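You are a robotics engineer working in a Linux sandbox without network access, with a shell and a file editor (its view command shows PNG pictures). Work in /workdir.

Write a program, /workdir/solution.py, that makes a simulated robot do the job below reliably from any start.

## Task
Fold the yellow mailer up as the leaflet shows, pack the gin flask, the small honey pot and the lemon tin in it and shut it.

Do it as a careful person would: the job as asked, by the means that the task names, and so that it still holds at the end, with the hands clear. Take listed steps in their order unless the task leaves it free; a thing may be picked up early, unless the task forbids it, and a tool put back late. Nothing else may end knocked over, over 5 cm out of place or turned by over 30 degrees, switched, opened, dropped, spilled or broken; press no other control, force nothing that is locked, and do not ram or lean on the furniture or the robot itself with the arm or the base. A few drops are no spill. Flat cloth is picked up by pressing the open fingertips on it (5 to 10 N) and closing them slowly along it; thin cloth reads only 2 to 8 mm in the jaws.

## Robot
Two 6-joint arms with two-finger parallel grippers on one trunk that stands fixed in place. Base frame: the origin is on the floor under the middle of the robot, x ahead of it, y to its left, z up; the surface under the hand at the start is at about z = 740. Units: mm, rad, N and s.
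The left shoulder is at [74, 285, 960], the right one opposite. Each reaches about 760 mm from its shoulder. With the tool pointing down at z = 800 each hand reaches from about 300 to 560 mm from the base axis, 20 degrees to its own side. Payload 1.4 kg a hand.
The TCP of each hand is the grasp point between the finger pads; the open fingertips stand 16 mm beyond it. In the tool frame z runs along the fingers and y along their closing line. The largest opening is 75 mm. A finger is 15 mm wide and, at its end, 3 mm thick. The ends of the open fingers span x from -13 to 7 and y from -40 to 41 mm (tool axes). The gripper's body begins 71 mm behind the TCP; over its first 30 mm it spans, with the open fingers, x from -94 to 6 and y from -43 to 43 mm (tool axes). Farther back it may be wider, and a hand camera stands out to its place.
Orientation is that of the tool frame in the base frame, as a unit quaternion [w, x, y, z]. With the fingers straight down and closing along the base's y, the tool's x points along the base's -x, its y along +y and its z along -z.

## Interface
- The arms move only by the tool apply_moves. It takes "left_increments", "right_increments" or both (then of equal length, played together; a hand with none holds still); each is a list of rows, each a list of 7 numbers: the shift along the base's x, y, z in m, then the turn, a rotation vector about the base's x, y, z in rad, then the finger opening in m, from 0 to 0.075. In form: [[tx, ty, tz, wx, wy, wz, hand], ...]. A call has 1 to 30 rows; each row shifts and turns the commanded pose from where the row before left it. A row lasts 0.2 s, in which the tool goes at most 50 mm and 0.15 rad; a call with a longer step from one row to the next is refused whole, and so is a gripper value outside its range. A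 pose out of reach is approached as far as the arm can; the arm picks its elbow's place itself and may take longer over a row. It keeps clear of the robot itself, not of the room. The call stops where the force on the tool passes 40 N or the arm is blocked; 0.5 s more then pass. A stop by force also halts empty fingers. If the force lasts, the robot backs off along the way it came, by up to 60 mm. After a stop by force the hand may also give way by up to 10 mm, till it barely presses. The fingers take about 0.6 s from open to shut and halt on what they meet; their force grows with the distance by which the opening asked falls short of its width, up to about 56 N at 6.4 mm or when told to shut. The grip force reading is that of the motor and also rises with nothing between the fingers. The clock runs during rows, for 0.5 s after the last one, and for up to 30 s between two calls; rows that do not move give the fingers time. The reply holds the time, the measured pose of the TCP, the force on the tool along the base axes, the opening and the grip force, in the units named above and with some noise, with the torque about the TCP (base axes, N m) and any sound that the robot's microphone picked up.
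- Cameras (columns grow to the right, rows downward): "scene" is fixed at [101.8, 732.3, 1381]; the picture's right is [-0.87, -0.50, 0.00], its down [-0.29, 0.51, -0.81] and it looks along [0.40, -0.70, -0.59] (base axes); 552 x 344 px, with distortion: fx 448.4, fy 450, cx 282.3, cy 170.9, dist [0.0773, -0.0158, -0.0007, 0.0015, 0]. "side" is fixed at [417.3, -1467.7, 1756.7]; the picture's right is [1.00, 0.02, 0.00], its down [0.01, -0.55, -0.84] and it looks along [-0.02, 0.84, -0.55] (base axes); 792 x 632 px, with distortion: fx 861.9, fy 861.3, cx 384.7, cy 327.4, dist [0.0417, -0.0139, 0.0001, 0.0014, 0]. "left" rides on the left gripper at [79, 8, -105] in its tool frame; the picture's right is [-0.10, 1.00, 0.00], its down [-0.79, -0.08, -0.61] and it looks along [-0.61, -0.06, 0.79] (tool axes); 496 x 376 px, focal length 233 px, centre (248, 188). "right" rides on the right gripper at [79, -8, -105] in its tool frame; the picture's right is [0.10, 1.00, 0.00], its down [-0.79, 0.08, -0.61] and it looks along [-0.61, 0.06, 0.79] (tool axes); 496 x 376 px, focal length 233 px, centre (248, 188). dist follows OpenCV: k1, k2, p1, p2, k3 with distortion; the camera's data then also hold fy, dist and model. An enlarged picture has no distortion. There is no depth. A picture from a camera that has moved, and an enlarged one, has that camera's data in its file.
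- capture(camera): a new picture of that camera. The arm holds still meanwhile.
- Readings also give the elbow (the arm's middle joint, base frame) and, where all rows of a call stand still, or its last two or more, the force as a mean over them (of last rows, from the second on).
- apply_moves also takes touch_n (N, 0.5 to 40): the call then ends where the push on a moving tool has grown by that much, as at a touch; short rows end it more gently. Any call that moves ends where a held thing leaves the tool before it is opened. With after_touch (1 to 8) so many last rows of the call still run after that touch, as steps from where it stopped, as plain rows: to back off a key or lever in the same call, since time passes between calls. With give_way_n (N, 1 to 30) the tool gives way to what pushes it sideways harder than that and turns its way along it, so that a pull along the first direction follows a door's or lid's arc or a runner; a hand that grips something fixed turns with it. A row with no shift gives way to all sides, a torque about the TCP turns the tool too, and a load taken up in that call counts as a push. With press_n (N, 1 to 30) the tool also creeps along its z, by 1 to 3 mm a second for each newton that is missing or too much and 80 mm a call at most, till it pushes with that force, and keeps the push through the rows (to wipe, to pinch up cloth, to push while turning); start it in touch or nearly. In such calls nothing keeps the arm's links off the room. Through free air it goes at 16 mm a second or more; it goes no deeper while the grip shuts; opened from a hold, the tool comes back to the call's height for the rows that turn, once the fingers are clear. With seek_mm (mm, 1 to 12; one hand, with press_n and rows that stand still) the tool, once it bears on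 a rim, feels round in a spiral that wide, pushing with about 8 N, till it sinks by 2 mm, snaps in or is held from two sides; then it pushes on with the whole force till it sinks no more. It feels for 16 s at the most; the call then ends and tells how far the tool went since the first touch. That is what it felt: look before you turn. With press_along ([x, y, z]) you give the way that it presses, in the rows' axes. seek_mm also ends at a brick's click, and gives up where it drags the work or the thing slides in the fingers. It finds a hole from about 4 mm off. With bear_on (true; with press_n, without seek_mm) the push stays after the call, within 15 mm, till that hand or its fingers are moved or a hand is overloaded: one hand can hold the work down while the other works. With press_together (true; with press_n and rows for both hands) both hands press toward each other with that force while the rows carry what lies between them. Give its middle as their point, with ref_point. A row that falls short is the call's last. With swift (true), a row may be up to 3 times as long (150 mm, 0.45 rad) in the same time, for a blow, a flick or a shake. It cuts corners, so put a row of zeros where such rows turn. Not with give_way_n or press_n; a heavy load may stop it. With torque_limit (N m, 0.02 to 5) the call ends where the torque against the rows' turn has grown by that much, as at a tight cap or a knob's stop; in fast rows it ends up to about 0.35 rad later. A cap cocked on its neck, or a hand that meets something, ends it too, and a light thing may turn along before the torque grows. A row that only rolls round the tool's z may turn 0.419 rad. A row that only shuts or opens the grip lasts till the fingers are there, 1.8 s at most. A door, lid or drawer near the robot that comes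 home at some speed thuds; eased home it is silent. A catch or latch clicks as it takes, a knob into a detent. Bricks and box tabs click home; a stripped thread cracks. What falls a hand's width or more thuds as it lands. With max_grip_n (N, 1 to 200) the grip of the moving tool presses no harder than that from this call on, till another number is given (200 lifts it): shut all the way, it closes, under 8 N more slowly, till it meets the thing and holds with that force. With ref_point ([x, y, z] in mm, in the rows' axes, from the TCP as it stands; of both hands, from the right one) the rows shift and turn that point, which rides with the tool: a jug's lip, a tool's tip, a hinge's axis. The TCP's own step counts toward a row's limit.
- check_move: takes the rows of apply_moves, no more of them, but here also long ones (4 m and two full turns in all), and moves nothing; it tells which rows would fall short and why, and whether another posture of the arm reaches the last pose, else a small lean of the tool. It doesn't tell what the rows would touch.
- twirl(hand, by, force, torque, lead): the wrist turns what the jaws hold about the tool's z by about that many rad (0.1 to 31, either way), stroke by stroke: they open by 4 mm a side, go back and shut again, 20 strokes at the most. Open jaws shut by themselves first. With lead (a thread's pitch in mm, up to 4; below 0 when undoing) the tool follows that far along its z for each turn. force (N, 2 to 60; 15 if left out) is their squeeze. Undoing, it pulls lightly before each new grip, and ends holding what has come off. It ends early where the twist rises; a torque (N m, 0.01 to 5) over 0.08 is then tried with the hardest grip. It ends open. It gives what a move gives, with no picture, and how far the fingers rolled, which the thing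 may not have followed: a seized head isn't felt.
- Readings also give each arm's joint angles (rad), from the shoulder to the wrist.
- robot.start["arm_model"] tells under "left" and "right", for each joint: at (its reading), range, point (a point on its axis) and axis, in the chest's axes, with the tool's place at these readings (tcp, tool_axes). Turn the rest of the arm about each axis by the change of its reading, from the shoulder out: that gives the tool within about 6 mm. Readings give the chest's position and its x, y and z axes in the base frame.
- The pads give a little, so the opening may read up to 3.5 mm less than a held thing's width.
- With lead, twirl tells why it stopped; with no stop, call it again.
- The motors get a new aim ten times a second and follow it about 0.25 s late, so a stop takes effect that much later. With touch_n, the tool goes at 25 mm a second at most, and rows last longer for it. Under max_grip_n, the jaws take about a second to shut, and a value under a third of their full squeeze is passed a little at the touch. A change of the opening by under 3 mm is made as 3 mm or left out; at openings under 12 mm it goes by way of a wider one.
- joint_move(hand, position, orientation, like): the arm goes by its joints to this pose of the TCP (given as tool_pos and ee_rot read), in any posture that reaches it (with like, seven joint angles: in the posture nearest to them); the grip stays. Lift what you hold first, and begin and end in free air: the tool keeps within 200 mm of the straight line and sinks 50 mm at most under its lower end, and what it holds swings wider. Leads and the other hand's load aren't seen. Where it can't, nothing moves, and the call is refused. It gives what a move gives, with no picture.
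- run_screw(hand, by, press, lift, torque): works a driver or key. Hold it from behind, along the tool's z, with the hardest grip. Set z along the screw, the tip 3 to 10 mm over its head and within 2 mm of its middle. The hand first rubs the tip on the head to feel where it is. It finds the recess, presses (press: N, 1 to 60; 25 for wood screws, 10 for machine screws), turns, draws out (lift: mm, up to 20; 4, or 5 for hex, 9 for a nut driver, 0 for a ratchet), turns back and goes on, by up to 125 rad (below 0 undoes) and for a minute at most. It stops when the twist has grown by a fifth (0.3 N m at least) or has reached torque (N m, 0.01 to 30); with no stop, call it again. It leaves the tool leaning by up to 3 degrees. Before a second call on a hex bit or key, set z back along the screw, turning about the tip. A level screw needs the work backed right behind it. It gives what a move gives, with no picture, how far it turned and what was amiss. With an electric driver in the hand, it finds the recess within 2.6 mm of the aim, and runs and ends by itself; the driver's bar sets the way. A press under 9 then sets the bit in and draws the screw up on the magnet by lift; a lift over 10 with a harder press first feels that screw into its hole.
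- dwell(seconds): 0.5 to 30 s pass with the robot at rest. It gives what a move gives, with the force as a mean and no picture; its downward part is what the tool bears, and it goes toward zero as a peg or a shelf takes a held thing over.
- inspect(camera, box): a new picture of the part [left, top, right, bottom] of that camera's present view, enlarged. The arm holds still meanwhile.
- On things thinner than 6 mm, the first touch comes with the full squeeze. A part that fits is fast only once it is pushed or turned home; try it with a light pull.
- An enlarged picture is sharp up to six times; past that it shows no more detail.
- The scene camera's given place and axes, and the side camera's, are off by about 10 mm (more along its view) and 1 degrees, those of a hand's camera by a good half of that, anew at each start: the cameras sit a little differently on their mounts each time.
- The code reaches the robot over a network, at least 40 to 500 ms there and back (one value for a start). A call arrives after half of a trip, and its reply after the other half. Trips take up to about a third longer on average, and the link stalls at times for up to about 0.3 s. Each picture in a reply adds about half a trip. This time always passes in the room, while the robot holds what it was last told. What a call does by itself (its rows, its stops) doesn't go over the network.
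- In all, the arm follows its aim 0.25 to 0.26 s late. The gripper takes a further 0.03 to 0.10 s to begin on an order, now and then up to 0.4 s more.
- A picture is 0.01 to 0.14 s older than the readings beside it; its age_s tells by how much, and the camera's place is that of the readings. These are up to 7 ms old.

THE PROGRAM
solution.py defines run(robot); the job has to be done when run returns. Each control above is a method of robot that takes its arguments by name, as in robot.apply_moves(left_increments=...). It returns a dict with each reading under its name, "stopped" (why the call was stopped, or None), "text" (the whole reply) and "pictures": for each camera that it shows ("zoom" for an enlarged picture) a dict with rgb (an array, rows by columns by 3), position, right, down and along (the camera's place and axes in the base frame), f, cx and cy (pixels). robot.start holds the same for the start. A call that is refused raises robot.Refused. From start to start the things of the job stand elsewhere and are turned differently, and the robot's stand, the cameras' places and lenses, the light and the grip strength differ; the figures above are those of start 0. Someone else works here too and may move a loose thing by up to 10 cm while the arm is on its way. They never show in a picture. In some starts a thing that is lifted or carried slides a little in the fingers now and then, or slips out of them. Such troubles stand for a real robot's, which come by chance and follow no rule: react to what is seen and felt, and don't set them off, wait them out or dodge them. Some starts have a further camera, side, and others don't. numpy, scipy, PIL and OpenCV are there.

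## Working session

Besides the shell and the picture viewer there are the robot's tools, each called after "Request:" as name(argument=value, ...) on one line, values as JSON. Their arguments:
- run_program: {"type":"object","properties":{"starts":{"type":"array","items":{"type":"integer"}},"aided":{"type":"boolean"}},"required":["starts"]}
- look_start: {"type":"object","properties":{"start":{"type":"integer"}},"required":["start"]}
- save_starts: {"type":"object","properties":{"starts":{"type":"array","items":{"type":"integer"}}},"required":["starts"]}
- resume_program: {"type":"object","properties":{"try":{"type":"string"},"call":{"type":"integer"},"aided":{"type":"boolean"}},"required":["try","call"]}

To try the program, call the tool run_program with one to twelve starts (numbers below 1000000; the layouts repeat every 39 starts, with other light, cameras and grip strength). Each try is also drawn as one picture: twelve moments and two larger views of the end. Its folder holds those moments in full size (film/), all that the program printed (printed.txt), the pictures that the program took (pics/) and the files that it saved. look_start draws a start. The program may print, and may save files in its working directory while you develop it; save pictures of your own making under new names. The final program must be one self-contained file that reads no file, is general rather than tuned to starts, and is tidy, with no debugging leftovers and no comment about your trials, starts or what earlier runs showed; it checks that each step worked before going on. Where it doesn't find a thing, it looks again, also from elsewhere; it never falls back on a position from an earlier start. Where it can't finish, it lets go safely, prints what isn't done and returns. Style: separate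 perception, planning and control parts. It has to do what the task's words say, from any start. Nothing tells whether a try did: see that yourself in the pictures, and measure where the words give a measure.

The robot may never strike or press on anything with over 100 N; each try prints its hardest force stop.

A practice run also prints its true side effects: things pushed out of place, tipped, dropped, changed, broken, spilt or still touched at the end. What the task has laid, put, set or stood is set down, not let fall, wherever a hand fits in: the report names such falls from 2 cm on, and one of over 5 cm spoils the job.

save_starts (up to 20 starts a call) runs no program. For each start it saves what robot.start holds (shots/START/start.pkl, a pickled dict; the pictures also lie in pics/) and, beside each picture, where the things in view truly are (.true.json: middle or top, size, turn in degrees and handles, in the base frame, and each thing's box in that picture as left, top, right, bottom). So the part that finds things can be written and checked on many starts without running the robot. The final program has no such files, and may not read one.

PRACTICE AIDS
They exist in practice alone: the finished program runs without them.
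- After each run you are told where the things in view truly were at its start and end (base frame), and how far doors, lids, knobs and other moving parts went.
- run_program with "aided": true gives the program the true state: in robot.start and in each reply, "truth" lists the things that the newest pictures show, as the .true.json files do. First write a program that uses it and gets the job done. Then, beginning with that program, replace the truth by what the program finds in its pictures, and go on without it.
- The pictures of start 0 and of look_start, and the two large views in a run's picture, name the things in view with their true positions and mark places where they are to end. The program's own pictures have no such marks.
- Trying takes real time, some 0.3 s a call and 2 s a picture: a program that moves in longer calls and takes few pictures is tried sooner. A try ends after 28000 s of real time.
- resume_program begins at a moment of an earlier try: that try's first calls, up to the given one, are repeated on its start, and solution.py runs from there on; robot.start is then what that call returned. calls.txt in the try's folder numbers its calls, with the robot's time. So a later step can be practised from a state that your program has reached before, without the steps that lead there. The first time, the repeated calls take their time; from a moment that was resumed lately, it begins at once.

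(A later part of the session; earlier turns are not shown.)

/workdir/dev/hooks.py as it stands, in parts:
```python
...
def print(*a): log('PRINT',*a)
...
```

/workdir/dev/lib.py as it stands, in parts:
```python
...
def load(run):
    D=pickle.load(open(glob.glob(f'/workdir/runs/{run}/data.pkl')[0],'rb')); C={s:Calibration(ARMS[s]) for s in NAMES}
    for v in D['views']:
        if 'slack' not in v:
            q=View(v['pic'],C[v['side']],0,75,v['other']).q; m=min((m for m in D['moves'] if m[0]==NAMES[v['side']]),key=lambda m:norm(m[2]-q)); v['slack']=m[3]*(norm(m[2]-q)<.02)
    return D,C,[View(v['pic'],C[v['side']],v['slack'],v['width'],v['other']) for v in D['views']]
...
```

Request:
run_program(starts=[29,3,37,7], aided=true)

```text
start 29: the program ran to its end; ended at 1210 s after 527 calls; force stops 1, the hardest at 40 N; side effects: none; picture: runs/120_start29/film.png
truly, at the start (base frame, mm): yellow mailer middle [401.0, -20.0, 741.0], turned -76.0 degrees; gin flask middle [346.0, 313.0, 751.0], turned -55.0 degrees; yellow mailer inside top [405.0, -19.0, 743.0], turned -76.0 degrees; small honey pot middle [472.0, -344.0, 756.0], turned 55.0 degrees; lemon tin middle [394.0, -281.0, 749.0], turned 110.0 degrees; yellow mailer left front ear middle [295.0, 71.0, 741.0], turned to -0.0 degrees (shut 90.0, open 0.0); yellow mailer left outer wall middle [372.0, 99.0, 741.0], turned to -0.0 degrees (shut 90.0, open 0.0); yellow mailer left wall top middle [364.0, 130.0, 741.0], turned to 0.0 degrees (shut 90.0, open 0.0); yellow mailer left inner wall middle [357.0, 161.0, 741.0], turned to 0.0 degrees (shut 90.0, open 0.0); yellow mailer right front ear middle [349.0, -150.0, 741.0], turned to -0.0 degrees (shut 90.0, open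 0.0); yellow mailer front wall middle [321.0, -40.0, 741.0], turned to 0.0 degrees (shut 90.0, open 0.0); yellow mailer left back ear middle [453.0, 110.0, 741.0], turned to 0.0 degrees (shut 90.0, open 0.0); yellow mailer right inner wall middle [445.0, -201.0, 741.0], turned to 0.0 degrees (shut 90.0, open 0.0); yellow mailer right wall top middle [438.0, -170.0, 741.0], turned to 0.0 degrees (shut 90.0, open 0.0); yellow mailer right outer wall middle [430.0, -139.0, 741.0], turned to -0.0 degrees (shut 90.0, open 0.0); yellow mailer back wall middle [482.0, 0.0, 741.0], turned to -0.0 degrees (shut 90.0, open 0.0)
truly, at the end (base frame, mm): yellow mailer middle [410.0, -1.0, 741.0], turned -120.0 degrees; gin flask middle [439.0, 2.0, 754.0], turned 149.0 degrees; yellow mailer inside top [413.0, -3.0, 743.0], turned -120.0 degrees; small honey pot middle [408.0, 41.0, 759.0], turned 12.0 degrees; lemon tin middle [380.0, -403.0, 749.0], turned 111.0 degrees; yellow mailer right lid wing middle [406.0, -118.0, 853.0], turned to 0.0 degrees (shut 90.0, open 0.0); yellow mailer tuck flap middle [459.0, -29.0, 930.0], turned to -0.0 degrees (shut 90.0, open 0.0); yellow mailer right wall top middle [365.0, -79.0, 800.0], turned to 79.8 degrees (shut 90.0, open 0.0); yellow mailer lid middle [458.0, -29.0, 852.0], turned to -0.5 degrees (shut 90.0, open 0.0); yellow mailer left wall top middle [455.0, 77.0, 800.0], turned to 80.3 degrees (shut 90.0, open 0.0); yellow mailer right outer wall middle [363.0, -82.0, 771.0], turned to 89.6 degrees (shut 90.0, open 0.0); yellow mailer right inner wall middle [366.0, -76.0, 772.0], turned to 99.4 degrees (shut 90.0, open 0.0); yellow mailer left lid wing middle [509.0, 61.0, 853.0], turned to -1.3 degrees (shut 90.0,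 open 0.0); yellow mailer left front ear middle [428.0, 92.0, 769.0], turned to 89.5 degrees (shut 90.0, open 0.0); yellow mailer left inner wall middle [453.0, 74.0, 772.0], turned to 98.8 degrees (shut 90.0, open 0.0); yellow mailer front wall middle [362.0, 26.0, 770.0], turned to 89.4 degrees (shut 90.0, open 0.0)
truly, parts that move: yellow mailer left front ear turns from 90 (shut) to 0 (open) degrees: -0 at the start, -0 to 172 on the way, 89.5 at the end; yellow mailer left outer wall turns from 90 (shut) to 0 (open) degrees: -0 at the start, -0 to 90.4 on the way, 89.6 at the end; yellow mailer left wall top turns from 90 (shut) to 0 (open) degrees: 0 at the start, -0.1 to 98.7 on the way, 80.3 at the end; yellow mailer left inner wall turns from 90 (shut) to 0 (open) degrees: 0 at the start, -0.1 to 111.4 on the way, 98.8 at the end; yellow mailer right front ear turns from 90 (shut) to 0 (open) degrees: -0 at the start, -0 to 172 on the way, 89.5 at the end; yellow mailer front wall turns from 90 (shut) to 0 (open) degrees: 0 at the start, -0.1 to 92.6 on the way, 89.4 at the end; yellow mailer left back ear turns from 90 (shut) to 0 (open) degrees: 0 at the start, 0 to 172 on the way, 89.5 at the end; yellow mailer right inner wall turns from 90 (shut) to 0 (open) degrees: 0 at the start, 0 to 111.3 on the way, 99.4 at the end

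start 3: the program ran to its end; ended at 1708 s after 616 calls; force stops 0; side effects: none; picture: runs/120_start3/film.png
truly, at the start (base frame, mm): yellow mailer middle [313.0, -54.0, 741.0], turned -86.0 degrees; gin flask middle [350.0, 309.0, 751.0], turned -67.0 degrees; yellow mailer inside top [317.0, -54.0, 743.0], turned -86.0 degrees; small honey pot middle [252.0, -378.0, 756.0], turned 10.0 degrees; lemon tin middle [386.0, -423.0, 749.0], turned 128.0 degrees; yellow mailer left outer wall middle [305.0, 68.0, 741.0], turned to -0.0 degrees (shut 90.0, open 0.0); yellow mailer left front ear middle [224.0, 54.0, 741.0], turned to -0.0 degrees (shut 90.0, open 0.0); yellow mailer front wall middle [230.0, -60.0, 741.0], turned to 0.0 degrees (shut 90.0, open 0.0); yellow mailer left wall top middle [303.0, 100.0, 741.0], turned to 0.0 degrees (shut 90.0, open 0.0); yellow mailer left back ear middle [387.0, 64.0, 741.0], turned to 0.0 degrees (shut 90.0, open 0.0); yellow mailer back wall middle [396.0, -49.0, 741.0], turned to -0.0 degrees (shut 90.0, open 0.0); yellow mailer left inner wall middle [301.0, 132.0, 741.0], turned to 0.0 degrees (shut 90.0, open 0.0); yellow mailer right front ear middle [239.0, -173.0, 741.0], turned to -0.0 degrees (shut 90.0, open 0.0); yellow mailer right outer wall middle [321.0, -177.0, 741.0], turned to -0.0 degrees (shut 90.0, open 0.0); yellow mailer right inner wall middle [325.0, -241.0, 741.0], turned to 0.0 degrees (shut 90.0, open 0.0); yellow mailer right wall top middle [323.0, -209.0, 741.0], turned to 0.0 degrees (shut 90.0, open 0.0)
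truly, at the end (base frame, mm): yellow mailer middle [402.0, 0.0, 741.0], turned -120.0 degrees; gin flask middle [435.0, 7.0, 754.0], turned 150.0 degrees; yellow mailer inside top [405.0, -2.0, 743.0], turned -120.0 degrees; small honey pot middle [400.0, 42.0, 759.0], turned -64.0 degrees; lemon tin middle [370.0, -23.0, 752.0], turned 85.0 degrees; yellow mailer right lid wing middle [397.0, -116.0, 853.0], turned to 0.7 degrees (shut 90.0, open 0.0); yellow mailer tuck flap middle [447.0, -26.0, 930.0], turned to -0.0 degrees (shut 90.0, open 0.0); yellow mailer right wall top middle [357.0, -79.0, 800.0], turned to 80.8 degrees (shut 90.0, open 0.0); yellow mailer lid middle [448.0, -27.0, 852.0], turned to 1.0 degrees (shut 90.0, open 0.0); yellow mailer right outer wall middle [356.0, -82.0, 771.0], turned to 89.6 degrees (shut 90.0, open 0.0); yellow mailer right inner wall middle [359.0, -75.0, 772.0], turned to 98.4 degrees (shut 90.0, open 0.0); yellow mailer right back ear middle [384.0, -94.0, 769.0], turned to 89.5 degrees (shut 90.0, open 0.0); yellow mailer left wall top middle [447.0, 78.0, 800.0], turned to 80.1 degrees (shut 90.0, open 0.0); yellow mailer right front ear middle [331.0, -64.0, 769.0], turned to 89.5 degrees (shut 90.0, open 0.0); yellow mailer left lid wing middle [499.0, 63.0, 853.0], turned to 0.6 degrees (shut 90.0, open 0.0); yellow mailer left front ear middle [420.0, 93.0, 769.0], turned to 89.5 degrees (shut 90.0, open 0.0)
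truly, parts that move: yellow mailer left outer wall turns from 90 (shut) to 0 (open) degrees: -0 at the start, -0 to 90.5 on the way, 89.6 at the end; yellow mailer left front ear turns from 90 (shut) to 0 (open) degrees: -0 at the start, -0 to 172 on the way, 89.5 at the end; yellow mailer front wall turns from 90 (shut) to 0 (open) degrees: 0 at the start, -0.1 to 92.6 on the way, 89.4 at the end; yellow mailer left wall top turns from 90 (shut) to 0 (open) degrees: 0 at the start, 0 to 99.4 on the way, 80.1 at the end; yellow mailer left back ear turns from 90 (shut) to 0 (open) degrees: 0 at the start, 0 to 172 on the way, 89.5 at the end; yellow mailer back wall turns from 90 (shut) to 0 (open) degrees: -0 at the start, -0.3 to 89.8 on the way, 89.8 at the end; yellow mailer left inner wall turns from 90 (shut) to 0 (open) degrees: 0 at the start, 0 to 105.8 on the way, 99 at the end; yellow mailer right front ear turns from 90 (shut) to 0 (open) degrees: -0 at the start, -0 to 172 on the way, 89.5 at the end

start 37: the program ran to its end; ended at 1128 s after 479 calls; force stops 0; side effects: none; picture: runs/120_start37/film.png
truly, at the start (base frame, mm): yellow mailer middle [403.0, -63.0, 741.0], turned -93.0 degrees; gin flask middle [329.0, 352.0, 751.0], turned -78.0 degrees; yellow mailer inside top [407.0, -63.0, 743.0], turned -93.0 degrees; small honey pot middle [385.0, -358.0, 756.0], turned -152.0 degrees; lemon tin middle [490.0, -364.0, 749.0], turned 41.0 degrees; yellow mailer left front ear middle [329.0, 56.0, 741.0], turned to -0.0 degrees (shut 90.0, open 0.0); yellow mailer front wall middle [321.0, -58.0, 741.0], turned to 0.0 degrees (shut 90.0, open 0.0); yellow mailer left outer wall middle [411.0, 60.0, 741.0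], turned to -0.0 degrees (shut 90.0, open 0.0); yellow mailer right front ear middle [315.0, -171.0, 741.0], turned to -0.0 degrees (shut 90.0, open 0.0); yellow mailer left wall top middle [412.0, 92.0, 741.0], turned to 0.0 degrees (shut 90.0, open 0.0); yellow mailer right wall top middle [394.0, -217.0, 741.0], turned to 0.0 degrees (shut 90.0, open 0.0); yellow mailer right inner wall middle [393.0, -249.0, 741.0], turned to 0.0 degrees (shut 90.0, open 0.0); yellow mailer right outer wall middle [396.0, -185.0, 741.0], turned to -0.0 degrees (shut 90.0, open 0.0); yellow mailer left inner wall middle [414.0, 124.0, 741.0], turned to 0.0 degrees (shut 90.0, open 0.0); yellow mailer right back ear middle [478.0, -181.0, 741.0], turned to 0.0 degrees (shut 90.0, open 0.0); yellow mailer left back ear middle [492.0, 46.0, 741.0], turned to 0.0 degrees (shut 90.0, open 0.0)
truly, at the end (base frame, mm): yellow mailer middle [408.0, 6.0, 741.0], turned -119.0 degrees; gin flask middle [436.0, 11.0, 754.0], turned 149.0 degrees; yellow mailer inside top [412.0, 4.0, 743.0], turned -119.0 degrees; small honey pot middle [385.0, -358.0, 756.0], turned -152.0 degrees; lemon tin middle [490.0, -364.0, 749.0], turned 41.0 degrees; yellow mailer right lid wing middle [408.0, -111.0, 853.0], turned to 0.1 degrees (shut 90.0, open 0.0); yellow mailer tuck flap middle [460.0, -22.0, 930.0], turned to -0.0 degrees (shut 90.0, open 0.0); yellow mailer right wall top middle [365.0, -73.0, 800.0], turned to 80.4 degrees (shut 90.0, open 0.0); yellow mailer lid middle [457.0, -21.0, 852.0], turned to -1.2 degrees (shut 90.0, open 0.0); yellow mailer right outer wall middle [363.0, -76.0, 771.0], turned to 89.6 degrees (shut 90.0, open 0.0); yellow mailer right inner wall middle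 [366.0, -69.0, 772.0], turned to 98.8 degrees (shut 90.0, open 0.0); yellow mailer right back ear middle [391.0, -87.0, 769.0], turned to 89.5 degrees (shut 90.0, open 0.0); yellow mailer left wall top middle [451.0, 85.0, 800.0], turned to 79.8 degrees (shut 90.0, open 0.0); yellow mailer right front ear middle [338.0, -58.0, 769.0], turned to 89.5 degrees (shut 90.0, open 0.0); yellow mailer left lid wing middle [508.0, 69.0, 853.0], turned to -1.3 degrees (shut 90.0, open 0.0); yellow mailer left front ear middle [425.0, 100.0, 769.0], turned to 89.5 degrees (shut 90.0, open 0.0)
truly, parts that move: yellow mailer left front ear turns from 90 (shut) to 0 (open) degrees: -0 at the start, -0 to 172 on the way, 89.5 at the end; yellow mailer front wall turns from 90 (shut) to 0 (open) degrees: 0 at the start, 0 to 92.6 on the way, 89.3 at the end; yellow mailer left outer wall turns from 90 (shut) to 0 (open) degrees: -0 at the start, -0.1 to 90.5 on the way, 89.6 at the end; yellow mailer right front ear turns from 90 (shut) to 0 (open) degrees: -0 at the start, -0 to 172 on the way, 89.5 at the end; yellow mailer left wall top turns from 90 (shut) to 0 (open) degrees: 0 at the start, 0 to 98.8 on the way, 79.8 at the end; yellow mailer right wall top turns from 90 (shut) to 0 (open) degrees: 0 at the start, 0 to 97.5 on the way, 80.4 at the end; yellow mailer right inner wall turns from 90 (shut) to 0 (open) degrees: 0 at the start, 0 to 112.3 on the way, 98.8 at the end; yellow mailer right outer wall turns from 90 (shut) to 0 (open) degrees: -0 at the start, -0 to 90.5 on the way, 89.6 at the end

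start 7: the program ran to its end; ended at 1132 s after 428 calls; force stops 1, the hardest at 40 N; side effects: none; picture: runs/120_start7/film.png
truly, at the start (base frame, mm): yellow mailer middle [519.0, -76.0, 741.0], turned 147.0 degrees; gin flask middle [466.0, 217.0, 751.0], turned -43.0 degrees; yellow mailer inside top [517.0, -80.0, 743.0], turned 147.0 degrees; small honey pot middle [628.0, -288.0, 756.0], turned 13.0 degrees; lemon tin middle [511.0, -379.0, 749.0], turned 145.0 degrees; yellow mailer tuck flap middle [386.0, -279.0, 741.0], turned to -0.0 degrees (shut 90.0, open 0.0); yellow mailer right inner wall middle [363.0, 26.0, 741.0], turned to 0.0 degrees (shut 90.0, open 0.0); yellow mailer lid middle [429.0, -214.0, 741.0], turned to -0.0 degrees (shut 90.0, open 0.0); yellow mailer right wall top middle [389.0, 8.0, 741.0], turned to 0.0 degrees (shut 90.0, open 0.0); yellow mailer right lid wing middle [342.0, -158.0, 741.0], turned to 0.0 degrees (shut 90.0, open 0.0); yellow mailer right outer wall middle [416.0, -9.0, 741.0], turned to -0.0 degrees (shut 90.0, open 0.0); yellow mailer left lid wing middle [515.0, -271.0, 741.0], turned to 0.0 degrees (shut 90.0, open 0.0); yellow mailer right back ear middle [379.0, -83.0, 741.0], turned to 0.0 degrees (shut 90.0, open 0.0); yellow mailer back wall middle [473.0, -146.0, 741.0], turned to -0.0 degrees (shut 90.0, open 0.0); yellow mailer right front ear middle [468.0, 54.0, 741.0], turned to -0.0 degrees (shut 90.0, open 0.0); yellow mailer left back ear middle [569.0, -207.0, 741.0], turned to 0.0 degrees (shut 90.0, open 0.0)
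truly, at the end (base frame, mm): yellow mailer middle [417.0, 2.0, 741.0], turned -86.0 degrees; gin flask middle [372.0, 381.0, 751.0], turned -105.0 degrees; yellow mailer inside top [421.0, 3.0, 743.0], turned -86.0 degrees; small honey pot middle [628.0, -288.0, 756.0], turned 13.0 degrees; lemon tin middle [511.0, -379.0, 749.0], turned 145.0 degrees; yellow mailer left lid wing middle [479.0, 111.0, 851.0], turned to -1.0 degrees (shut 90.0, open 0.0); yellow mailer left inner wall middle [410.0, 103.0, 801.0], turned to 68.8 degrees (shut 90.0, open 0.0); yellow mailer left wall top middle [408.0, 131.0, 790.0], turned to 45.0 degrees (shut 90.0, open 0.0); yellow mailer right lid wing middle [494.0, -95.0, 851.0], turned to 0.3 degrees (shut 90.0, open 0.0); yellow mailer right wall top middle [424.0, -87.0, 800.0], turned to 75.1 degrees (shut 90.0, open 0.0); yellow mailer right front ear middle [390.0, -90.0, 772.0], turned to 89.8 degrees (shut 90.0, open 0.0); yellow mailer left front ear middle [376.0, 88.0, 772.0], turned to 93.3 degrees (shut 90.0, open 0.0); yellow mailer tuck flap middle [498.0, 8.0, 928.0], turned to 0.0 degrees (shut 90.0, open 0.0); yellow mailer left outer wall middle [409.0, 114.0, 764.0], turned to 51.5 degrees (shut 90.0, open 0.0); yellow mailer right outer wall middle [424.0, -91.0, 771.0], turned to 89.7 degrees (shut 90.0, open 0.0); yellow mailer right inner wall middle [424.0, -84.0, 773.0], turned to 104.0 degrees (shut 90.0, open 0.0)
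truly, parts that move: yellow mailer tuck flap turns from 90 (shut) to 0 (open) degrees: -0 at the start, -0 to -0 on the way, 0 at the end; yellow mailer right inner wall turns from 90 (shut) to 0 (open) degrees: 0 at the start, -1.4 to 108.2 on the way, 104 at the end; yellow mailer lid turns from 90 (shut) to 0 (open) degrees: -0 at the start, -0.9 to 0.2 on the way, -0.4 at the end; yellow mailer right wall top turns from 90 (shut) to 0 (open) degrees: 0 at the start, 0 to 99.2 on the way, 75.1 at the end; yellow mailer right lid wing turns from 90 (shut) to 0 (open) degrees: 0 at the start, 0 to 0.5 on the way, 0.3 at the end; yellow mailer right outer wall turns from 90 (shut) to 0 (open) degrees: -0 at the start, -0 to 90.5 on the way, 89.7 at the end; yellow mailer left lid wing turns from 90 (shut) to 0 (open) degrees: 0 at the start, -1.1 to 0.1 on the way, -1 at the end; yellow mailer right back ear turns from 90 (shut) to 0 (open) degrees: 0 at the start, 0 to 172 on the way, 89.8 at the end
```

```bash
cd /workdir && cat > pr.sh <<'EOF'
#!/bin/bash
# ./pr.sh RUN [context] : trouble lines of each start with the lines before
for d in runs/$1_start*; do echo "== ${d#*_}"; sed 's/front=90 back=90 //; s/feR=90 beR=90 oR=90 tR=[78][0-9] iR=\(9[789]\|100\)/R/; s/feL=90 beL=90 oL=90 tL=[78][0-9] iL=\(9[789]\|100\)/L/; s/PRINT Setback while trying to/!/; s/np.float64//g' $d/log.txt | grep -B${2:-2} "^!\|STOP\|PRINT\|Traceback\|Error\|^   at\|^END" | grep -v "^--" | cut -c1-${3:-150}; done
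EOF
chmod +x pr.sh; ./pr.sh 120
```

```text
== start29
 99 v30 STOCK q0.97 [405.   3. -90.] err[-0.4 -1.1  0.2]  | feR=90 
99 DO crease_ear s=1 e=1 f=1 w=1 p=0 0.1s
102 STOP in row 5 (left hand): the force on the tool passed its limit at 40  [] press_base:1951<crease_ear:1982
! crease the ears and flaps: stopped in row 5 (left hand): the force on the tool passed its limit at 40 N (the readings are from after the stop); the 
   at ['crease_ear:1982', 'press_base:1951', 'move:1747', 'move:1478'] feR=90
 325 v75 STOCK q0.93 [409.  -3. -90.] err[ 0.7 -0.9 -0.1] feL=90/95 | front=89 back=87 R feL=95 beL=88 tL=15 
325 DO lock_second_side s=-1 0.2s
360 STOP in row 2 (left hand): the held thing left the tool; the commanded p [] squeeze_side:2149<roll_side:2139<lock_second_side:2186
361 STOP in row 1 (left hand): the held thing left the tool; the commanded p [] squeeze_side:2149<roll_side:2139<lock_second_side:2186
368 heard: click, click
370 STOP  ["(row 1: the arm can't take that pose from this posture; short by 0.0 mm and 0.052 rad)"] squeeze_side:2156<roll_side:2139<lock_second_side
 379 v81 STOCK q0.88 [ 383.  -13. -100.] err[ 0.5 -1.   0.3]  | lid=-1 tuck=-0 wR=0 wL=-1 
379 DO slide_by_side s=1 e=-1 p=46 p=[395.   0. -45.] 0.2s
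! pack the flask: the right hand is held up.
   at ['slide_by_side:2193', 'pinch_side:2161', 'approach:1758', 'settle:1570'] front=89 back=89 R L
 490 v104 STOCK q0.83 [ 399.   -1. -119.] err[ 1.9 -1.   0.5]  | lid=-0 tuck=-0 wR=0 wL=-1 flask[-17.  24.  12.]y-1 pot[-35. -23.  18.]
490 DO pack_round s=1 n=tin g=[15. 26.] 0.1s
! pack the tin: the tin does not get down to the floor of the mailer.
   at ['pack_round:2254', 'stow:2217'] front=89 back=90 R L
 527 v108 STOCK q0.84 [ 398.   -1. -120.] err[ 2.8 -1.6 -0.2]  | lid=-0 tuck=-0 wR=0 wL=-1 flask[-17.  24.  12.]y-1 pot[-35. -23.  18.]
END calls 527 cpu 28 clock None
== start3
 571 v142 STOCK q0.73 [ 394.    3. -118.] err[ 2.6 -3.1  0.8] tuck=8/-0 | lid=1 tuck=-0 wR=1 wL=1 flask[-22.  25.  12.]y-0 pot[-35. -23.  18.] tin[ 36
571 DO slide_by_side s=1 e=1 p=46 p=[402.   0. -90.] 0.1s
574 STOP  ["(row 8: the arm would meet the robot's body; short by 5.0 mm and 0.052 rad)"] pinch_side:2161<slide_by_side:2193
575 STOP  ["(row 2: the arm would meet the robot's body; short by 7.0 mm and 0.035 rad)"] pinch_side:2161<slide_by_side:2193
576 STOP  ["(row 2: the arm would meet the robot's body; short by 6.0 mm and 0.017 rad)"] pinch_side:2161<slide_by_side:2193
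577 STOP  ["(row 1: the arm would meet the robot's body; short by 7.0 mm and 0.017 rad)"] pinch_side:2161<slide_by_side:2193
! crease the wings: a row fell short.
   at ['slide_by_side:2193', 'pinch_side:2161', 'approach:1754', 'travel:1750'] front=89 back=90 R L
 586 v144 STOCK q0.83 [ 393.    3. -118.] err[ 2.8 -3.3  0.8] tuck=11/-0 | lid=1 tuck=-0 wR=1 wL=1 flask[-22.  25.  12.]y-0 pot[-35. -23.  18.] tin[ 3
586 DO slide_by_side s=1 e=1 p=46 p=[402.   0. -90.] 0.1s
589 STOP  ["(row 8: the arm would meet the robot's body; short by 4.0 mm and 0.052 rad)"] pinch_side:2161<slide_by_side:2193
590 STOP  ["(row 2: the arm would meet the robot's body; short by 5.0 mm and 0.052 rad)"] pinch_side:2161<slide_by_side:2193
591 STOP  ["(row 2: the arm would meet the robot's body; short by 8.0 mm and 0.052 rad)"] pinch_side:2161<slide_by_side:2193
592 STOP  ["(row 2: the arm would meet the robot's body; short by 5.0 mm and 0.035 rad)"] pinch_side:2161<slide_by_side:2193
! crease the wings: a row fell short.
   at ['slide_by_side:2193', 'pinch_side:2161', 'approach:1754', 'travel:1750'] front=89 back=90 R L
 601 v146 STOCK q0.84 [ 394.    4. -118.] err[ 2.5 -3.3  0.8] tuck=10/-0 | lid=1 tuck=-0 wR=1 wL=1 flask[-22.  25.  12.]y-0 pot[-35. -23.  18.] tin[ 3
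601 DO slide_by_side s=1 e=1 p=46 p=[402.   0. -90.] 0.1s
604 STOP  ["(row 8: the arm would meet the robot's body; short by 4.0 mm and 0.052 rad)"] pinch_side:2161<slide_by_side:2193
605 STOP  ["(row 2: the arm would meet the robot's body; short by 4.0 mm and 0.017 rad)"] pinch_side:2161<slide_by_side:2193
606 STOP  ["(row 2: the arm would meet the robot's body; short by 5.0 mm and 0.052 rad)"] pinch_side:2161<slide_by_side:2193
607 STOP  ["(row 2: the arm would meet the robot's body; short by 6.0 mm and 0.035 rad)"] pinch_side:2161<slide_by_side:2193
! crease the wings: a row fell short.
   at ['slide_by_side:2193', 'pinch_side:2161', 'approach:1754', 'travel:1750'] front=89 back=90 R L
 616 v148 STOCK q0.82 [ 394.    4. -118.] err[ 2.4 -3.2  0.8] tuck=10/-0 wR=7/1 | lid=1 tuck=-0 wR=1 wL=1 flask[-22.  25.  12.]y-0 pot[-35. -23.  18.]
END calls 616 cpu 32 clock None
== start37
 213 v60 STOCK q0.96 [409. -25. -90.] err[ 1.1 -1.2 -0.1]  | front=46 feR=89 beR=96 tR=18 feL=90 beL=96 tL=14 
213 DO lock_first_side s=1 s=[(45, 43), (52, 90)] s=25 0.3s
268 STOP in row 2 (right hand): the held thing left the tool; the commanded  [] squeeze_side:2149<roll_side:2139<lock_first_side:2171
273 heard: click, click
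275 STOP  ["(row 1: the arm can't take that pose from this posture; short by 0.0 mm and 0.087 rad)"] squeeze_side:2156<roll_side:2139<lock_first_side:
 293 v73 STOCK q0.90 [346.   4. -90.] err[2.8 0.5 0.1] feL=89/76 | front=86 back=89 R feL=76 beL=89 tL=14 
293 DO slide_by_side s=1 e=1 p=35 p=[410.   0. -90.] 0.1s
296 STOP  ["(row 6: the arm would meet the robot's body; short by 3.0 mm and 0.0 rad)"] pinch_side:2161<slide_by_side:2193
 447 v106 STOCK q0.78 [ 397.   -0. -119.] err[ 2.4 -0.6  0.8] tuck=5/-0 | lid=-1 tuck=-0 wR=0 wL=-1 flask[-18.  22.  12.]y-2
447 DO park s=1 n=tin g=[45. 10.] t=[ 380. -475.] y=15.0 0.4s
! pack the pot: the tin is not where it was.
   at ['park:1931', 'pick:1903', 'spot:1624', 'require:1615'] front=89 back=89 R L
 465 v113 STOCK q0.80 [ 397.   -0. -119.] err[ 2.7 -0.4  0.7]  | lid=-1 tuck=-0 wR=0 wL=-1 flask[-18.  22.  12.]y-2
! fetch the pot: no way was found to fetch the pot.
   at ['plan:99', 'plan:2569', 'plan_work:2541', 'require:1615'] front=89 back=89 R L
 471 v115 STOCK q0.81 [ 397.   -0. -119.] err[ 2.8 -0.4  0.8] tuck=6/-0 | lid=-1 tuck=-0 wR=0 wL=-1 flask[-18.  22.  12.]y-2
! fetch the pot: no way was found to fetch the pot.
   at ['plan:99', 'plan:2569', 'plan_work:2541', 'require:1615'] front=89 back=89 R L
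 479 v117 STOCK q0.79 [ 397.   -1. -119.] err[ 2.8 -0.3  0.7]  | lid=-1 tuck=-0 wR=0 wL=-1 flask[-18.  22.  12.]y-2
END calls 479 cpu 26 clock None
== start7
 246 v67 STOCK q0.97 [412. -26. 270.] err[ 0.1 -0.3  0.1]  | front=46 feR=90 beR=97 tR=17 feL=90 beL=90 tL=16 iL=3 
246 DO lock_first_side s=1 s=[(45, 43), (52, 90)] s=25 0.3s
297 STOP in row 1 (left hand): the force on the tool passed its limit at 40  [] squeeze_side:2150<roll_side:2139<lock_first_side:2171
! lock the first side: stopped in row 1 (left hand): the force on the tool passed its limit at 40 N (the readings are from after the stop); the comman
   at ['lock_first_side:2171', 'roll_side:2139', '<genexpr>:2139', 'squeeze_side:2150'] front=88 back=89 feR=90 beR=90 oR=90 tR=72 iR=108 feL=90 beL=8
 325 v80 STOCK q0.94 [409.   1. 269.] err[-0.1 -0.3 -0.2]  | front=82 back=82 feR=89 beR=89 oR=90 tR=78 iR=101 feL=96 beL=81 tL=16 iL=3 
325 DO lock_second_side s=-1 0.2s
! lock the second side: the tabs did not click.
   at ['lock_second_side:2186', 'roll_side:2139', 'require:1615'] front=82 back=82 feR=90 beR=90 oR=90 tR=76 iR=104 feL=89 beL=89 oL=89 tL=65 iL=103
 416 v90 STOCK q0.90 [406.   1. 270.] err[-0.2 -1.8  0.4] tuck=6/0 tR=81/75 tL=57/45 iL=60/69 | front=82 back=82 feR=89 beR=89 oR=90 tR=75 iR=104 feL=
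416 DO lock_second_side s=-1 0.1s
! lock the second side: the right hand is held up.
   at ['lock_second_side:2179', 'pinch_side:2161', 'approach:1758', 'settle:1570'] front=82 back=82 feR=90 beR=90 oR=90 tR=75 iR=104 feL=93 beL=91 oL=
 428 v93 STOCK q0.93 [412.  -0. 274.] err[-1.7 -1.8 -0.1] tR=81/75 feL=99/93 tL=56/45 iL=59/69 | front=82 back=82 feR=90 beR=90 oR=90 tR=75 iR=104 feL
END calls 428 cpu 27 clock None
```

```bash
cd /workdir && cat src/76_walls.py; sed -n 1,50p src/74_flat.py
```

```text
# ======================================================================================
# Skills: standing the walls and locking the sides
# ======================================================================================

FRONT_STROKES = ([(-20, 46), (-14, 94)], [(-8, 46), (-4, 94)], [(-14, 28), (-6, 61), (-4, 94)], [(-24, 28), (-16, 61), (-12, 94)])
SPLAY = 9
BACK_STROKES = ([(45, 43), (52, 90)], [(44, 26), (48, 60), (52, 90)])


def swing_wall(stance, wall, to, weight, splay=0.):
    """Turn a wall about its crease by the ear that the hand holds; splay turns the ear outward meanwhile."""
    start, rise = stance.now, stance.angle(WALLS[wall])
    hinge = vec(90, 54 * wall, 0), vec(0, cos(rise), wall * sin(rise))
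    shares = np.linspace(0, 1, int(abs(to - rise) / 6) + 2)[1:]
    stance.move(*[start.swung(*hinge, splay * min(2 * share, 1)).swung(hinge[0], wall * X, share * (to - rise), force=-weight * Z)
                  for share in shares], step=10)
    stance.expect({WALLS[wall]: to, WALLS[wall] + ' ear': 90 - splay})


def relay(stance, wall, strokes, **last_grip):
    """Raise a wall by its ears in strokes (the hand's pitch and the wall's angle at the end), the hands taking turns.

    The given stance makes the last grip; its stroke is left to the caller.
    """
    strokes = [(pitch, to) for pitch, to in strokes if to > stance.angle(WALLS[wall]) + 8]
    turns, before = (stance, Stance(stance.rig, -stance.side)), None
    for left, (pitch, to) in zip(range(len(strokes) - 1, -1, -1), strokes):
        pinch_ear(turns[left % 2], wall, pitch - wall * (to - stance.angle(WALLS[wall])), **({} if left else last_grip))
        if before:
            before.release(28, 48)
        if left:
            before = turns[left % 2]
            swing_wall(before, wall, to, 4)
            before.look({WALLS[wall]: 5}, shift=8)


def crease_front_wall(rig, side, strokes):
    """Fold the front wall right up and let it spring back half way."""
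    stance = Stance(rig, side)
    relay(stance, -1, strokes)
    swing_wall(stance, -1, 94, 5)
    swing_wall(stance, -1, 58, 0)
    stance.release(28, 55)
    stance.expect({'front': 45})


def stand_walls(worker, holder, strokes, slant):
    """Stand both walls up. The holder ends holding a back ear, and the front wall's ear wedged beside it."""
    relay(holder, 1, strokes, along=17.5, up=19)
    worker.approach(lambda: on_front_wall(worker.angle('front'), slant, 30).back(32), {'front': 5})
    worker.move(on_front_wall(worker.angle('front'), slant), step=12)
    worker.pinch(0.8, 5.5, 'the front wall')
    worker.move(*[on_front_wall(rise, slant) for rise in np.linspace(worker.angle('front'), 89, 7)[1:]], step=8)
    worker.expect({'front': 90})
    swing_wall(holder, 1, 90.5, 4, SPLAY)
    holder.move(Goal(force=-12 * Z))
    worker.release(40, 40)
    worker.expect({'back': 88})
    worker.look({'front': 12})
    worker.rig.require(worker.angle('front') > 80, 'the front wall did not stay up')


def crease_side(worker):
    """Stand the outer wall up and bend its top over, from under the inner wall; let it spring back."""
    def step(outer, top, inner, radius, roll):
        place, direction = on_inner_wall(outer, top, inner, radius)
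        return outer_tip_at(place, roll, 44), direction

    worker.approach(lambda: outer_tip_at((232, 0, 34), 42, 44), shift=1.5, exact=False)
    worker.move(outer_tip_at((226, 0, 5), 42, 44), free=True)
    worker.rig.settle(worker.side)
    worker.move(outer_tip_at((208, 0, 5), 42, 44), step(0, 14, 0, 42, 42)[0], step=6)
    rising = [(0, 14, 0, 42, 42), (10, 36, 3, 39, 42), (45, 42, 6, 36, 35), (90, 48, 8, 36, 25), (92, 92, 10, 36, 15)]
    worker.follow([step(*key) for key in between(rising, (1, 2, 2, 2))], 0.3)
    falling = between([(92, 90, 10, 36, 15), (42, 35, 0, 36, 35)], [6])
    worker.move(*[step(*key)[0] for key in falling], Goal(force=NO_FORCE), step=15)
    worker.move(worker.now.back(45))
    worker.expect({'outer': 46, 'top': 45, 'inner': 3})


def roll_side(worker):
    """With a finger on either side, roll the inner wall over the ears and squeeze it home."""
    def inside(*shape):
        return on_inner_wall(*shape, 2.5)[0]

    def lead(*shape, **rest):
        return astride_wall(inside(*shape, 34) + (48, 0, -34), inside(*shape, 34), **rest)

    def shape():
        return vec(*map(worker.angle, ('outer', 'top', 'inner')))

    worker.approach(lambda: lead(*shape() - (10, 8, 4)).moved(30 * Z), dict(outer=7, top=9, inner=7), 1, exact=False)
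    worker.move(lead(*shape() - (10, 8, 4)), free=True)
    worker.rig.settle(worker.side)
    worker.move(*[lead(*key, force=(-1, 0, -1)) for key in between([shape(), (88, 80, max(6, shape()[2]))], [3])], step=6)
    rolling = [(30, 85, 6, 35), (30, 95, 12, 36), (28, 97, 25, 38), (26, 97, 40, 40), (22, 95, 58, 43)]
    worker.move(*[astride_wall((95, 0, height), inside(90, *key), force=(-1, 0, -2)) for height, *key in rolling
                  if key[1] >= min(shape()[2], 58)], step=6)
    worker.expect(LOCKED)
    worker.rig.heard = ''
    worker.rig.require(norm(worker.lag()) < 20, 'the inner wall did not roll over')
    worker.rig.require(any(squeeze_side(worker) for _ in range(3)), 'the tabs did not click')
    worker.move(Goal((90, -10, 45), facing(0, 30), 26), Goal((90, -10, 78)))


def squeeze_side(worker):
    """Squeeze the two walls together and bear down on them; tells whether the tabs clicked."""
    def clicked():
        return worker.rig.confirm('click' in worker.rig.heard)

    worker.move(outer_tip_at((97, 0, 18), -5, 26, force=NO_FORCE), hold=2, max_grip_n=200)
    worker.move(outer_tip_at((97, 0, 18), -5, 14), hold=1)
    worker.move(Goal(width=0), hold=3)
    worker.move(Goal(width=0), hold=3, max_grip_n=10)
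    for weight in (8, 13, 17, 21):
        if not clicked():
            worker.move(Goal(force=-weight * Z), hold=1)
    worker.move(Goal(force=NO_FORCE), max_grip_n=200)
    worker.move(Goal(width=26), hold=3)
    return clicked()


def pinch_side(holder, pitch=46):
    holder.approach(lambda: Goal((90, -12, 36), facing(0, pitch), 30).back(45))
    holder.move(Goal((90, -12, 36)), step=12)
    holder.pinch(6, 12, 'a side wall')


def lock_first_side(rig, side, strokes, slant):
    worker, holder = Stance(rig, side), Stance(rig, -side)
    stand_walls(worker, holder, strokes, slant)
    if worker.angle('outer') < 25:
        crease_side(worker)
    roll_side(worker)
    holder.move(holder.now.swung(vec(90, 54, 0), Z, -SPLAY - 3, force=NO_FORCE), step=5)
    holder.expect({'back ear': 90})
    holder.release(18, 48)


def lock_second_side(rig, side):
    worker, holder = Stance(rig, side), Stance(rig, -side)
    pinch_side(holder)
    holder.move(Goal(force=-5 * Z))
    if worker.angle('outer') < 25:
        worker.approach(lambda: Goal((115, -20, 60), leaning(25, 35), 0), shift=1.5, exact=False)
        pokes = [(x, y, 28) for y in (-20, 18) for x in (110, 80, 110)]
        worker.move(*map(Goal, pokes), Goal((125, 0, 60)), step=12)
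        crease_side(worker)
    roll_side(worker)
    holder.release(30, 50)


def slide_by_side(rig, side, end, pitch, poses):
    stance = Stance(rig, side, end)
    rest(rig, -side)
    pinch_side(stance, pitch)
    drag(stance, poses)
    stance.release(30, 45)


# ======================================================================================
# Skills: creasing the flat blank and sliding it
# ======================================================================================

WALLS = {-1: 'front', 1: 'back'}


def press_base(holder, yaw, pitch):
    holder.approach(lambda: Goal((45, 5, 45), facing(yaw, pitch), 70), shift=5, exact=False)
    holder.move(Goal((45, 5, 4)), Goal(force=-20 * Z), step=20)


def lift_off(holder):
    holder.move(Goal(force=NO_FORCE), Goal(holder.now.place + 45 * Z))


def scoop(worker, name, crease, reach, y, pitch, arc, push):
    """Catch a panel's free edge on the pad of the outer finger and raise it along an arc of angles."""
    turn, at, edge = facing(0, pitch, 12), vec(5 * (pitch > 3), -18, 0), crease + reach
    worker.approach(lambda: Goal((edge + 9, y, 30 + 0.5 * worker.angle(name)), turn, 36, at=at), exact=False)
    start = worker.angle(name)
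    if start < 5:
        worker.move(Goal((edge + 6, y, 7), at=at), free=True)
        worker.rig.settle(worker.side)
        worker.rig.require(worker.rig.world.on_counter(worker.hand.goal.place, 15), 'no counter under the finger', Infeasible)
        worker.move(Goal((edge + 6, y, -1), at=at), Goal(force=-6 * Z), Goal((edge, y, -1), at=at, force=(-6, 0, -6)),
                    Goal(force=(-6, 0, -3)), Goal(force=(-6, 0, 0)), step=3)
    else:
        low = max(start - 12, 1)
        worker.move(round_crease(crease, y, low, reach + 12, at=at), round_crease(crease, y, low, reach - 2, at=at), step=6)
    inward = 6 if start < 5 else 2
    worker.move(*[round_crease(crease, y, angle, reach, inward, min(angle / 12, push), at=at)
                  for angle in arc if angle > start - 8 or angle == arc[-1]], step=2)
    return at


def crease_ear(rig, side, end, flip, wall, pitch, brace=(90, 35)):
    """Fold an ear right over, so that it springs back to stand upright."""
    worker, holder = Stance(rig, side, end, flip), Stance(rig, -side, -end, flip)
    name, y = WALLS[wall] + ' ear', 78 * wall
    press_base(holder, *brace)
    at = scoop(worker, name, 90, 49, y, pitch, (2, 5, 8, 12, 16, 20, 26, 32, 40, 50, 60), 1.5)
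    over = [(66, 44, 3), (75, 39, 0)] + [(angle, 38, 0) for angle in (90, 105, 120, 135, 150, 165, 178)]
    worker.move(*[round_crease(90, y, angle, radius, inward, 2, 1.5, at=at) for angle, radius, inward in over], step=7)
    worker.move(round_crease(90, y, 179, 38, 0, 7, 1.5, at=at), hold=1)
    worker.move(*[round_crease(90, y, angle, 40, 0, max(0, angle - 90) / 45, 1.5, at=at) for angle in range(165, 70, -15)],
                round_crease(90, y, 75, 70, at=at), step=10)
    worker.expect({name: 95})
    lift_off(holder)
```

```bash
cd /workdir && sed -n 47,125p src/50_plan.py; python3 - <<'EOF'
import pickle
for s in 29,7,3:
    d=pickle.load(open(f'/workdir/runs/120_start{s}/data.pkl','rb'))
    for m in d['moves']:
        if 'force on the tool passed' in m[0] or (s==3 and m is d['moves'][-1]): print(s,m[0][:900].replace('\n',' | '),'\n')
EOF
```

```text
def body_gap(arm, q):
    """At these joint readings, the hand's gap to the zones round trunk and shoulder that the robot keeps it out of."""
    place, turn = arm.pose(q)
    centres, radii = place[..., None, :] + arm.guard[:, :3] @ np.swapaxes(turn, -1, -2), arm.guard[:, 3]
    column = (norm(centres[..., :2] - arm.foot[:2]) - radii).min(-1) - 88
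    return np.minimum(column, clearance(centres, radii, [GUARDED]) - 5)


def counter_gap(centres):
    """How far all of a hand but its fingers is above the counter."""
    return (centres[..., ~FINGER, 2] - RADII[~FINGER]).min(-1) - TABLE - 2


class Router:
    """Finds a way for one arm, straight in its joints or over a few stops, that touches nothing."""
    MARGIN = 14
    LEVERS = vec(420, 450, 350, 230, 190, 90)
    LOW, HIGH = Arm.LOW + vec(0.05, 0.05, 0.45, 0.05, 0.25, 0.05), Arm.HIGH - vec(0.05, 0.05, 0.05, 0.05, 0.25, 0.05)

    def __init__(self, arm, offsets, width, blocks, other, load=None):
        self.arm, self.offsets, self.width, self.blocks, self.other, self.load = arm, offsets, width, blocks, other, load
        self.ends = self.tight = None

    def gaps(self, q):
        centres = self.arm.spheres(q, self.width)
        gap = np.minimum(clearance(centres, RADII, self.blocks), (centres[..., 2] - RADII).min(-1) - TABLE)
        if self.load:
            carried = self.load.spheres(*self.arm.pose(q))
            gap = np.minimum(gap, clearance(carried[..., :3], carried[..., 3], self.blocks))
            gap = np.minimum(gap, (carried[..., 2] - carried[..., 3]).min(-1) - TABLE)
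        return np.minimum(gap, np.minimum(body_gap(self.arm, q - self.offsets), arm_gap(centres, self.other) - 8) + 6)

    def line(self, a, b):
        count = int(np.abs(b - a) @ self.LEVERS / 26) + 1
        return a + (b - a) * np.linspace(0, 1, count + 1)[:, None]

    def reach(self, a, b):
        """How far the arm gets on the line from a to b; the margin is waived near the ends of the route."""
        q = self.line(a, b)
        away = norm(self.arm.pose(q)[0][:, None] - self.ends)
        free = self.gaps(q) >= np.minimum(self.MARGIN, (self.tight - 2 + 0.1 * away).min(1))
        return b if free.all() else q[max(free.argmin() - 1, 0)]

    def route(self, start, end):
        """The stops, as joint angles, on a way from start to end; or None."""
        ends = np.array([start, end])
        (self.ends, turns), self.tight = self.arm.pose(ends), self.gaps(ends)
        if self.reach(start, end) is end:
            return [end]
        trees = [[start]], [[end]]
        for tree, place, turn in zip(trees, self.ends, turns):
            shifts = [h * Z - d * turn[:, 2] for d, h in ((0, 50), (0, 130), (60, 0), (60, 70), (120, 0))]
            stops, room = self.arm.solve(place + np.array(shifts), np.array([turn] * len(shifts)))
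            tree += [tree[0] + [self.reach(tree[0][0], stop)] for stop in stops[room > 0.02]]
        pairs = sorted(itertools.product(*trees), key=lambda pair: self.length(pair[0] + pair[1][::-1]))
        stops = next((a + b[::-1] for a, b in pairs[:20] if self.reach(a[-1], b[-1]) is b[-1]), None) or self.search(trees)
        return stops and self.shorten(stops)[1:]

    def length(self, stops):
        return norm(np.diff(stops, axis=0) * self.LEVERS).sum()

    def search(self, trees):
        """Grow branches from both ends until they meet."""
        def nearest(tree, q):
            return tree[int(norm((vec(*(branch[-1] for branch in tree)) - q) * self.LEVERS).argmin())]

        random = np.random.default_rng(0)
        for k in range(900):
            tree, other = trees[k % 2], trees[1 - k % 2]
            aim = np.clip(tree[random.integers(len(tree))][-1] + 0.3 * random.normal(size=6), self.LOW, self.HIGH)
            branch = nearest(tree, aim)
            tree.append(branch + [self.reach(branch[-1], aim)])
            meeting = nearest(other, tree[-1][-1])
            if self.reach(tree[-1][-1], meeting[-1]) is meeting[-1]:
                return (tree[-1] + meeting[::-1])[::1 - 2 * (k % 2)]
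        return None

    def shorten(self, stops):
        """Pull each stop toward its neighbours as far as the way stays free, or leave it out."""
29 clock: 264.1 | left_tool_pos: [417.4, 48.5, 762.5] | left_ee_rot: [0.227, 0.672, 0.672, -0.213] | left_contact_force: [0.2, -0.2, 0.9] | left_wrist_torque: [0.0, -0.13, 0.03] | left_width: 69.9 | left_gripper_force: 0.2 | left_joint angles: [0.49, 0.698, 0.0, 1.852, 0.241, 1.033, -0.983] | left_elbow: [227.0, 211.0, 1162.0] | right_tool_pos: [351.7, -161.2, 979.2] | right_ee_rot: [0.188, -0.548, 0.807, 0.117] | right_contact_force: [0.4, 0.8, 0.3] | right_wrist_torque: [-0.03, 0.0, 0.03] | right_width: 75.0 | right_gripper_force: 0.2 | right_joint angles: [0.379, 0.009, 0.0, 1.826, 0.977, 1.265, -0.763] | right_elbow: [80.9, -291.9, 1224.0] | left joints allow a turn about the tool's z of: [1.047, -3.142] | chest position: [0.1, 0.1, 960.0] | chest axes: [[1.0, 0.0, 0.0001], [0.0, 1.0, 0.0], [-0.0001, 0.0, 1.0]] | stops so far: 1, the hardest at 40 N | stopped in row 5 (left hand): the force on the tool passed its limit at 40 N  

7 clock: 820.6 | left_tool_pos: [438.0, 73.4, 765.6] | left_ee_rot: [0.438, 0.035, 0.898, -0.03] | left_contact_force: [1.2, -0.1, 1.0] | left_mean force: [1.02, 0.75, 15.68] | left_wrist_torque: [-0.21, 0.23, -0.02] | left_width: 1.9 | left_gripper_force: 57.9 | left_joint angles: [0.661, 0.623, 0.0, 2.265, -0.576, 1.998, 0.393] | left_elbow: [197.0, 193.0, 1174.1] | right_tool_pos: [411.2, -104.5, 782.3] | right_ee_rot: [0.315, 0.015, 0.949, 0.003] | right_contact_force: [-0.5, -1.0, 1.7] | right_mean force: [2.76, 2.08, 0.75] | right_wrist_torque: [0.53, -0.04, 0.25] | right_width: 8.9 | right_gripper_force: 57.4 | right_joint angles: [0.597, 0.478, 0.0, 2.182, -0.07, 1.916, 0.531] | right_elbow: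 [176.8, -220.1, 1194.1] | right joints allow a turn about the tool's z of: [1.571, -2.618] | chest position: [-0.1, 0.1, 959.9] | chest axes: [[1.0, 0.0, 0.0], [0.0, 1.0, 0.0], [0.0, 0.0, 1.0]] | stops so far: 1, the hardest at 40 N | stop 

3 clock: 1685.7 | left_tool_pos: [328.6, 295.5, 970.7] | left_ee_rot: [0.108, -0.001, 0.994, -0.016] | left_contact_force: [0.9, 0.0, -1.0] | left_wrist_torque: [0.0, -0.08, 0.05] | left_width: 75.0 | left_gripper_force: 0.0 | left_joint angles: [-0.003, -0.047, 0.0, 1.892, 1.079, 1.539, 0.002] | left_elbow: [67.9, 300.0, 1224.1] | right_tool_pos: [307.3, -62.6, 825.7] | right_ee_rot: [0.311, 0.193, 0.924, -0.112] | right_contact_force: [-1.2, -3.6, 1.1] | right_wrist_torque: [-0.02, 0.09, 0.05] | right_width: 29.9 | right_gripper_force: 0.0 | right_joint angles: [0.972, 0.424, 0.0, 1.993, 0.688, 2.244, 1.372] | right_elbow: [132.9, -193.9, 1200.9] | right hand out of reach, approached as far as the arm can: row 2 (row 2: the arm would meet the robot's body; short by 6.0 mm and 0.035 rad) | left joints allow a turn about the tool's z of: [2.094, -2.094] | right joints allow a turn about the tool's z of: [0.524, 0.0] | chest posi 
```

```bash
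cd /workdir && cat dev/lib.py | head -40; grep -n -B3 -A2 "held up" runs/120_start29/log.txt | cut -c1-120; grep -n "" runs/120_start29/calls.txt | sed -n 379,388p | cut -c1-200
```

```text
import glob,pickle,json,time,sys
exec(''.join(open(f).read() for f in sorted(glob.glob('/workdir/src/*.py'))))
np.set_printoptions(precision=1,suppress=True,linewidth=220)
def start(k): return pickle.load(open(f'/workdir/shots/{k%39}/start.pkl','rb'))
def truths(k):
    T={}
    for f in glob.glob(f'/workdir/shots/{k%39}/pics/*.true.json'): T.update({t['name']:t for t in json.load(open(f))['things']})
    return T
class Fake:
    """perfect robot without pictures"""
    class Refused(Exception): pass
    def __init__(s,k): s.start=start(k); s.r=dict(s.start); s.rows=0
    def apply_moves(s,**kw):
        for side,h in NAMES.items():
            if h+'_increments' in kw:
                A=ARMS[side]; p,R=A.pose(np.array(s.r[h+'_joint angles'])[A.JOINTS]); p=p-16*R[:,2]
                for r in kw[h+'_increments']: p=p+1000*np.array(r[:3]); R=rotation_of(np.array(r[3:6]))@R; s.rows+=1
                s.r[h+'_joint angles']=np.insert(A.solve(p+16*R[:,2],R)[0],2,0); s.r[h+'_width']=r[6]*1000
        return s.r
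    def capture(s,camera): return s.start
exec(open('/workdir/dev/truth.py').read())
def load(run):
    D=pickle.load(open(glob.glob(f'/workdir/runs/{run}/data.pkl')[0],'rb')); C={s:Calibration(ARMS[s]) for s in NAMES}
    for v in D['views']:
        if 'slack' not in v:
            q=View(v['pic'],C[v['side']],0,75,v['other']).q; m=min((m for m in D['moves'] if m[0]==NAMES[v['side']]),key=lambda m:norm(m[2]-q)); v['slack']=m[3]*(norm(m[2]-q)<.02)
    return D,C,[View(v['pic'],C[v['side']],v['slack'],v['width'],v['other']) for v in D['views']]
def calibrated(k):
    D,C,V=load(f'094_start{k}'); m,c,n=pickle.load(open('/workdir/dev/cal094.pkl','rb'))[k]; M=Mailer(*m); T=true_mailer(D['views'][-1]['truth'],True)
    for s in C: C[s].value=c[s]
    for v,a in zip(V,n): v.nudge=a; v.aim(); v.mask()
    return D,V,M,(lambda p:M.centre+about(Z,M.yaw-T.yaw)@(vec(*p)-T.centre)),M.yaw-T.yaw
def views_of(run):
    D=pickle.load(open(glob.glob(f'/workdir/runs/{run}*/data.pkl')[0],'rb')); V=[]
    for d in D['views']:
        c=Calibration(ARMS[d['side']]); c.value=d['cal']; v=View({**d['pic'],'rgb':cv2.imdecode(d['pic']['rgb'],1)},c,d['slack'],d['width'],d['other'])
        v.T=d['T'] and Mailer(*d['T']); v.M=d['M'] and Mailer(*d['M']); v.d=d; V.append(v)
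    return V
36-370 STOP  ["(row 1: the arm can't take that pose from this posture; short by 0.0 mm and 0.052 rad)"] squeeze_side:215
37- 379 v81 STOCK q0.88 [ 383.  -13. -100.] err[ 0.5 -1.   0.3]  | lid=-1 tuck=-0 wR=0 wL=-1 
38-379 DO slide_by_side s=1 e=-1 p=46 p=[395.   0. -45.] 0.2s
39:PRINT Setback while trying to pack the flask: the right hand is held up.
40-   at ['slide_by_side:2193', 'pinch_side:2161', 'approach:1758', 'settle:1570'] front=89 back=89 feR=90 beR=90 oR=90 
41- 392 v84 STOCK q0.87 [ 385.  -13. -101.] err[ 1.3 -0.6 -0.3]  | lid=-1 tuck=-0 wR=0 wL=-1 
379:379 864.6 s capture
380:380 869.0 s apply_moves
381:381 875.6 s apply_moves
382:382 880.1 s apply_moves
383:383 880.2 s capture
384:384 881.2 s apply_moves
385:385 882.9 s apply_moves
386:386 884.3 s apply_moves
387:387 885.9 s apply_moves
388:388 892.6 s apply_moves
```

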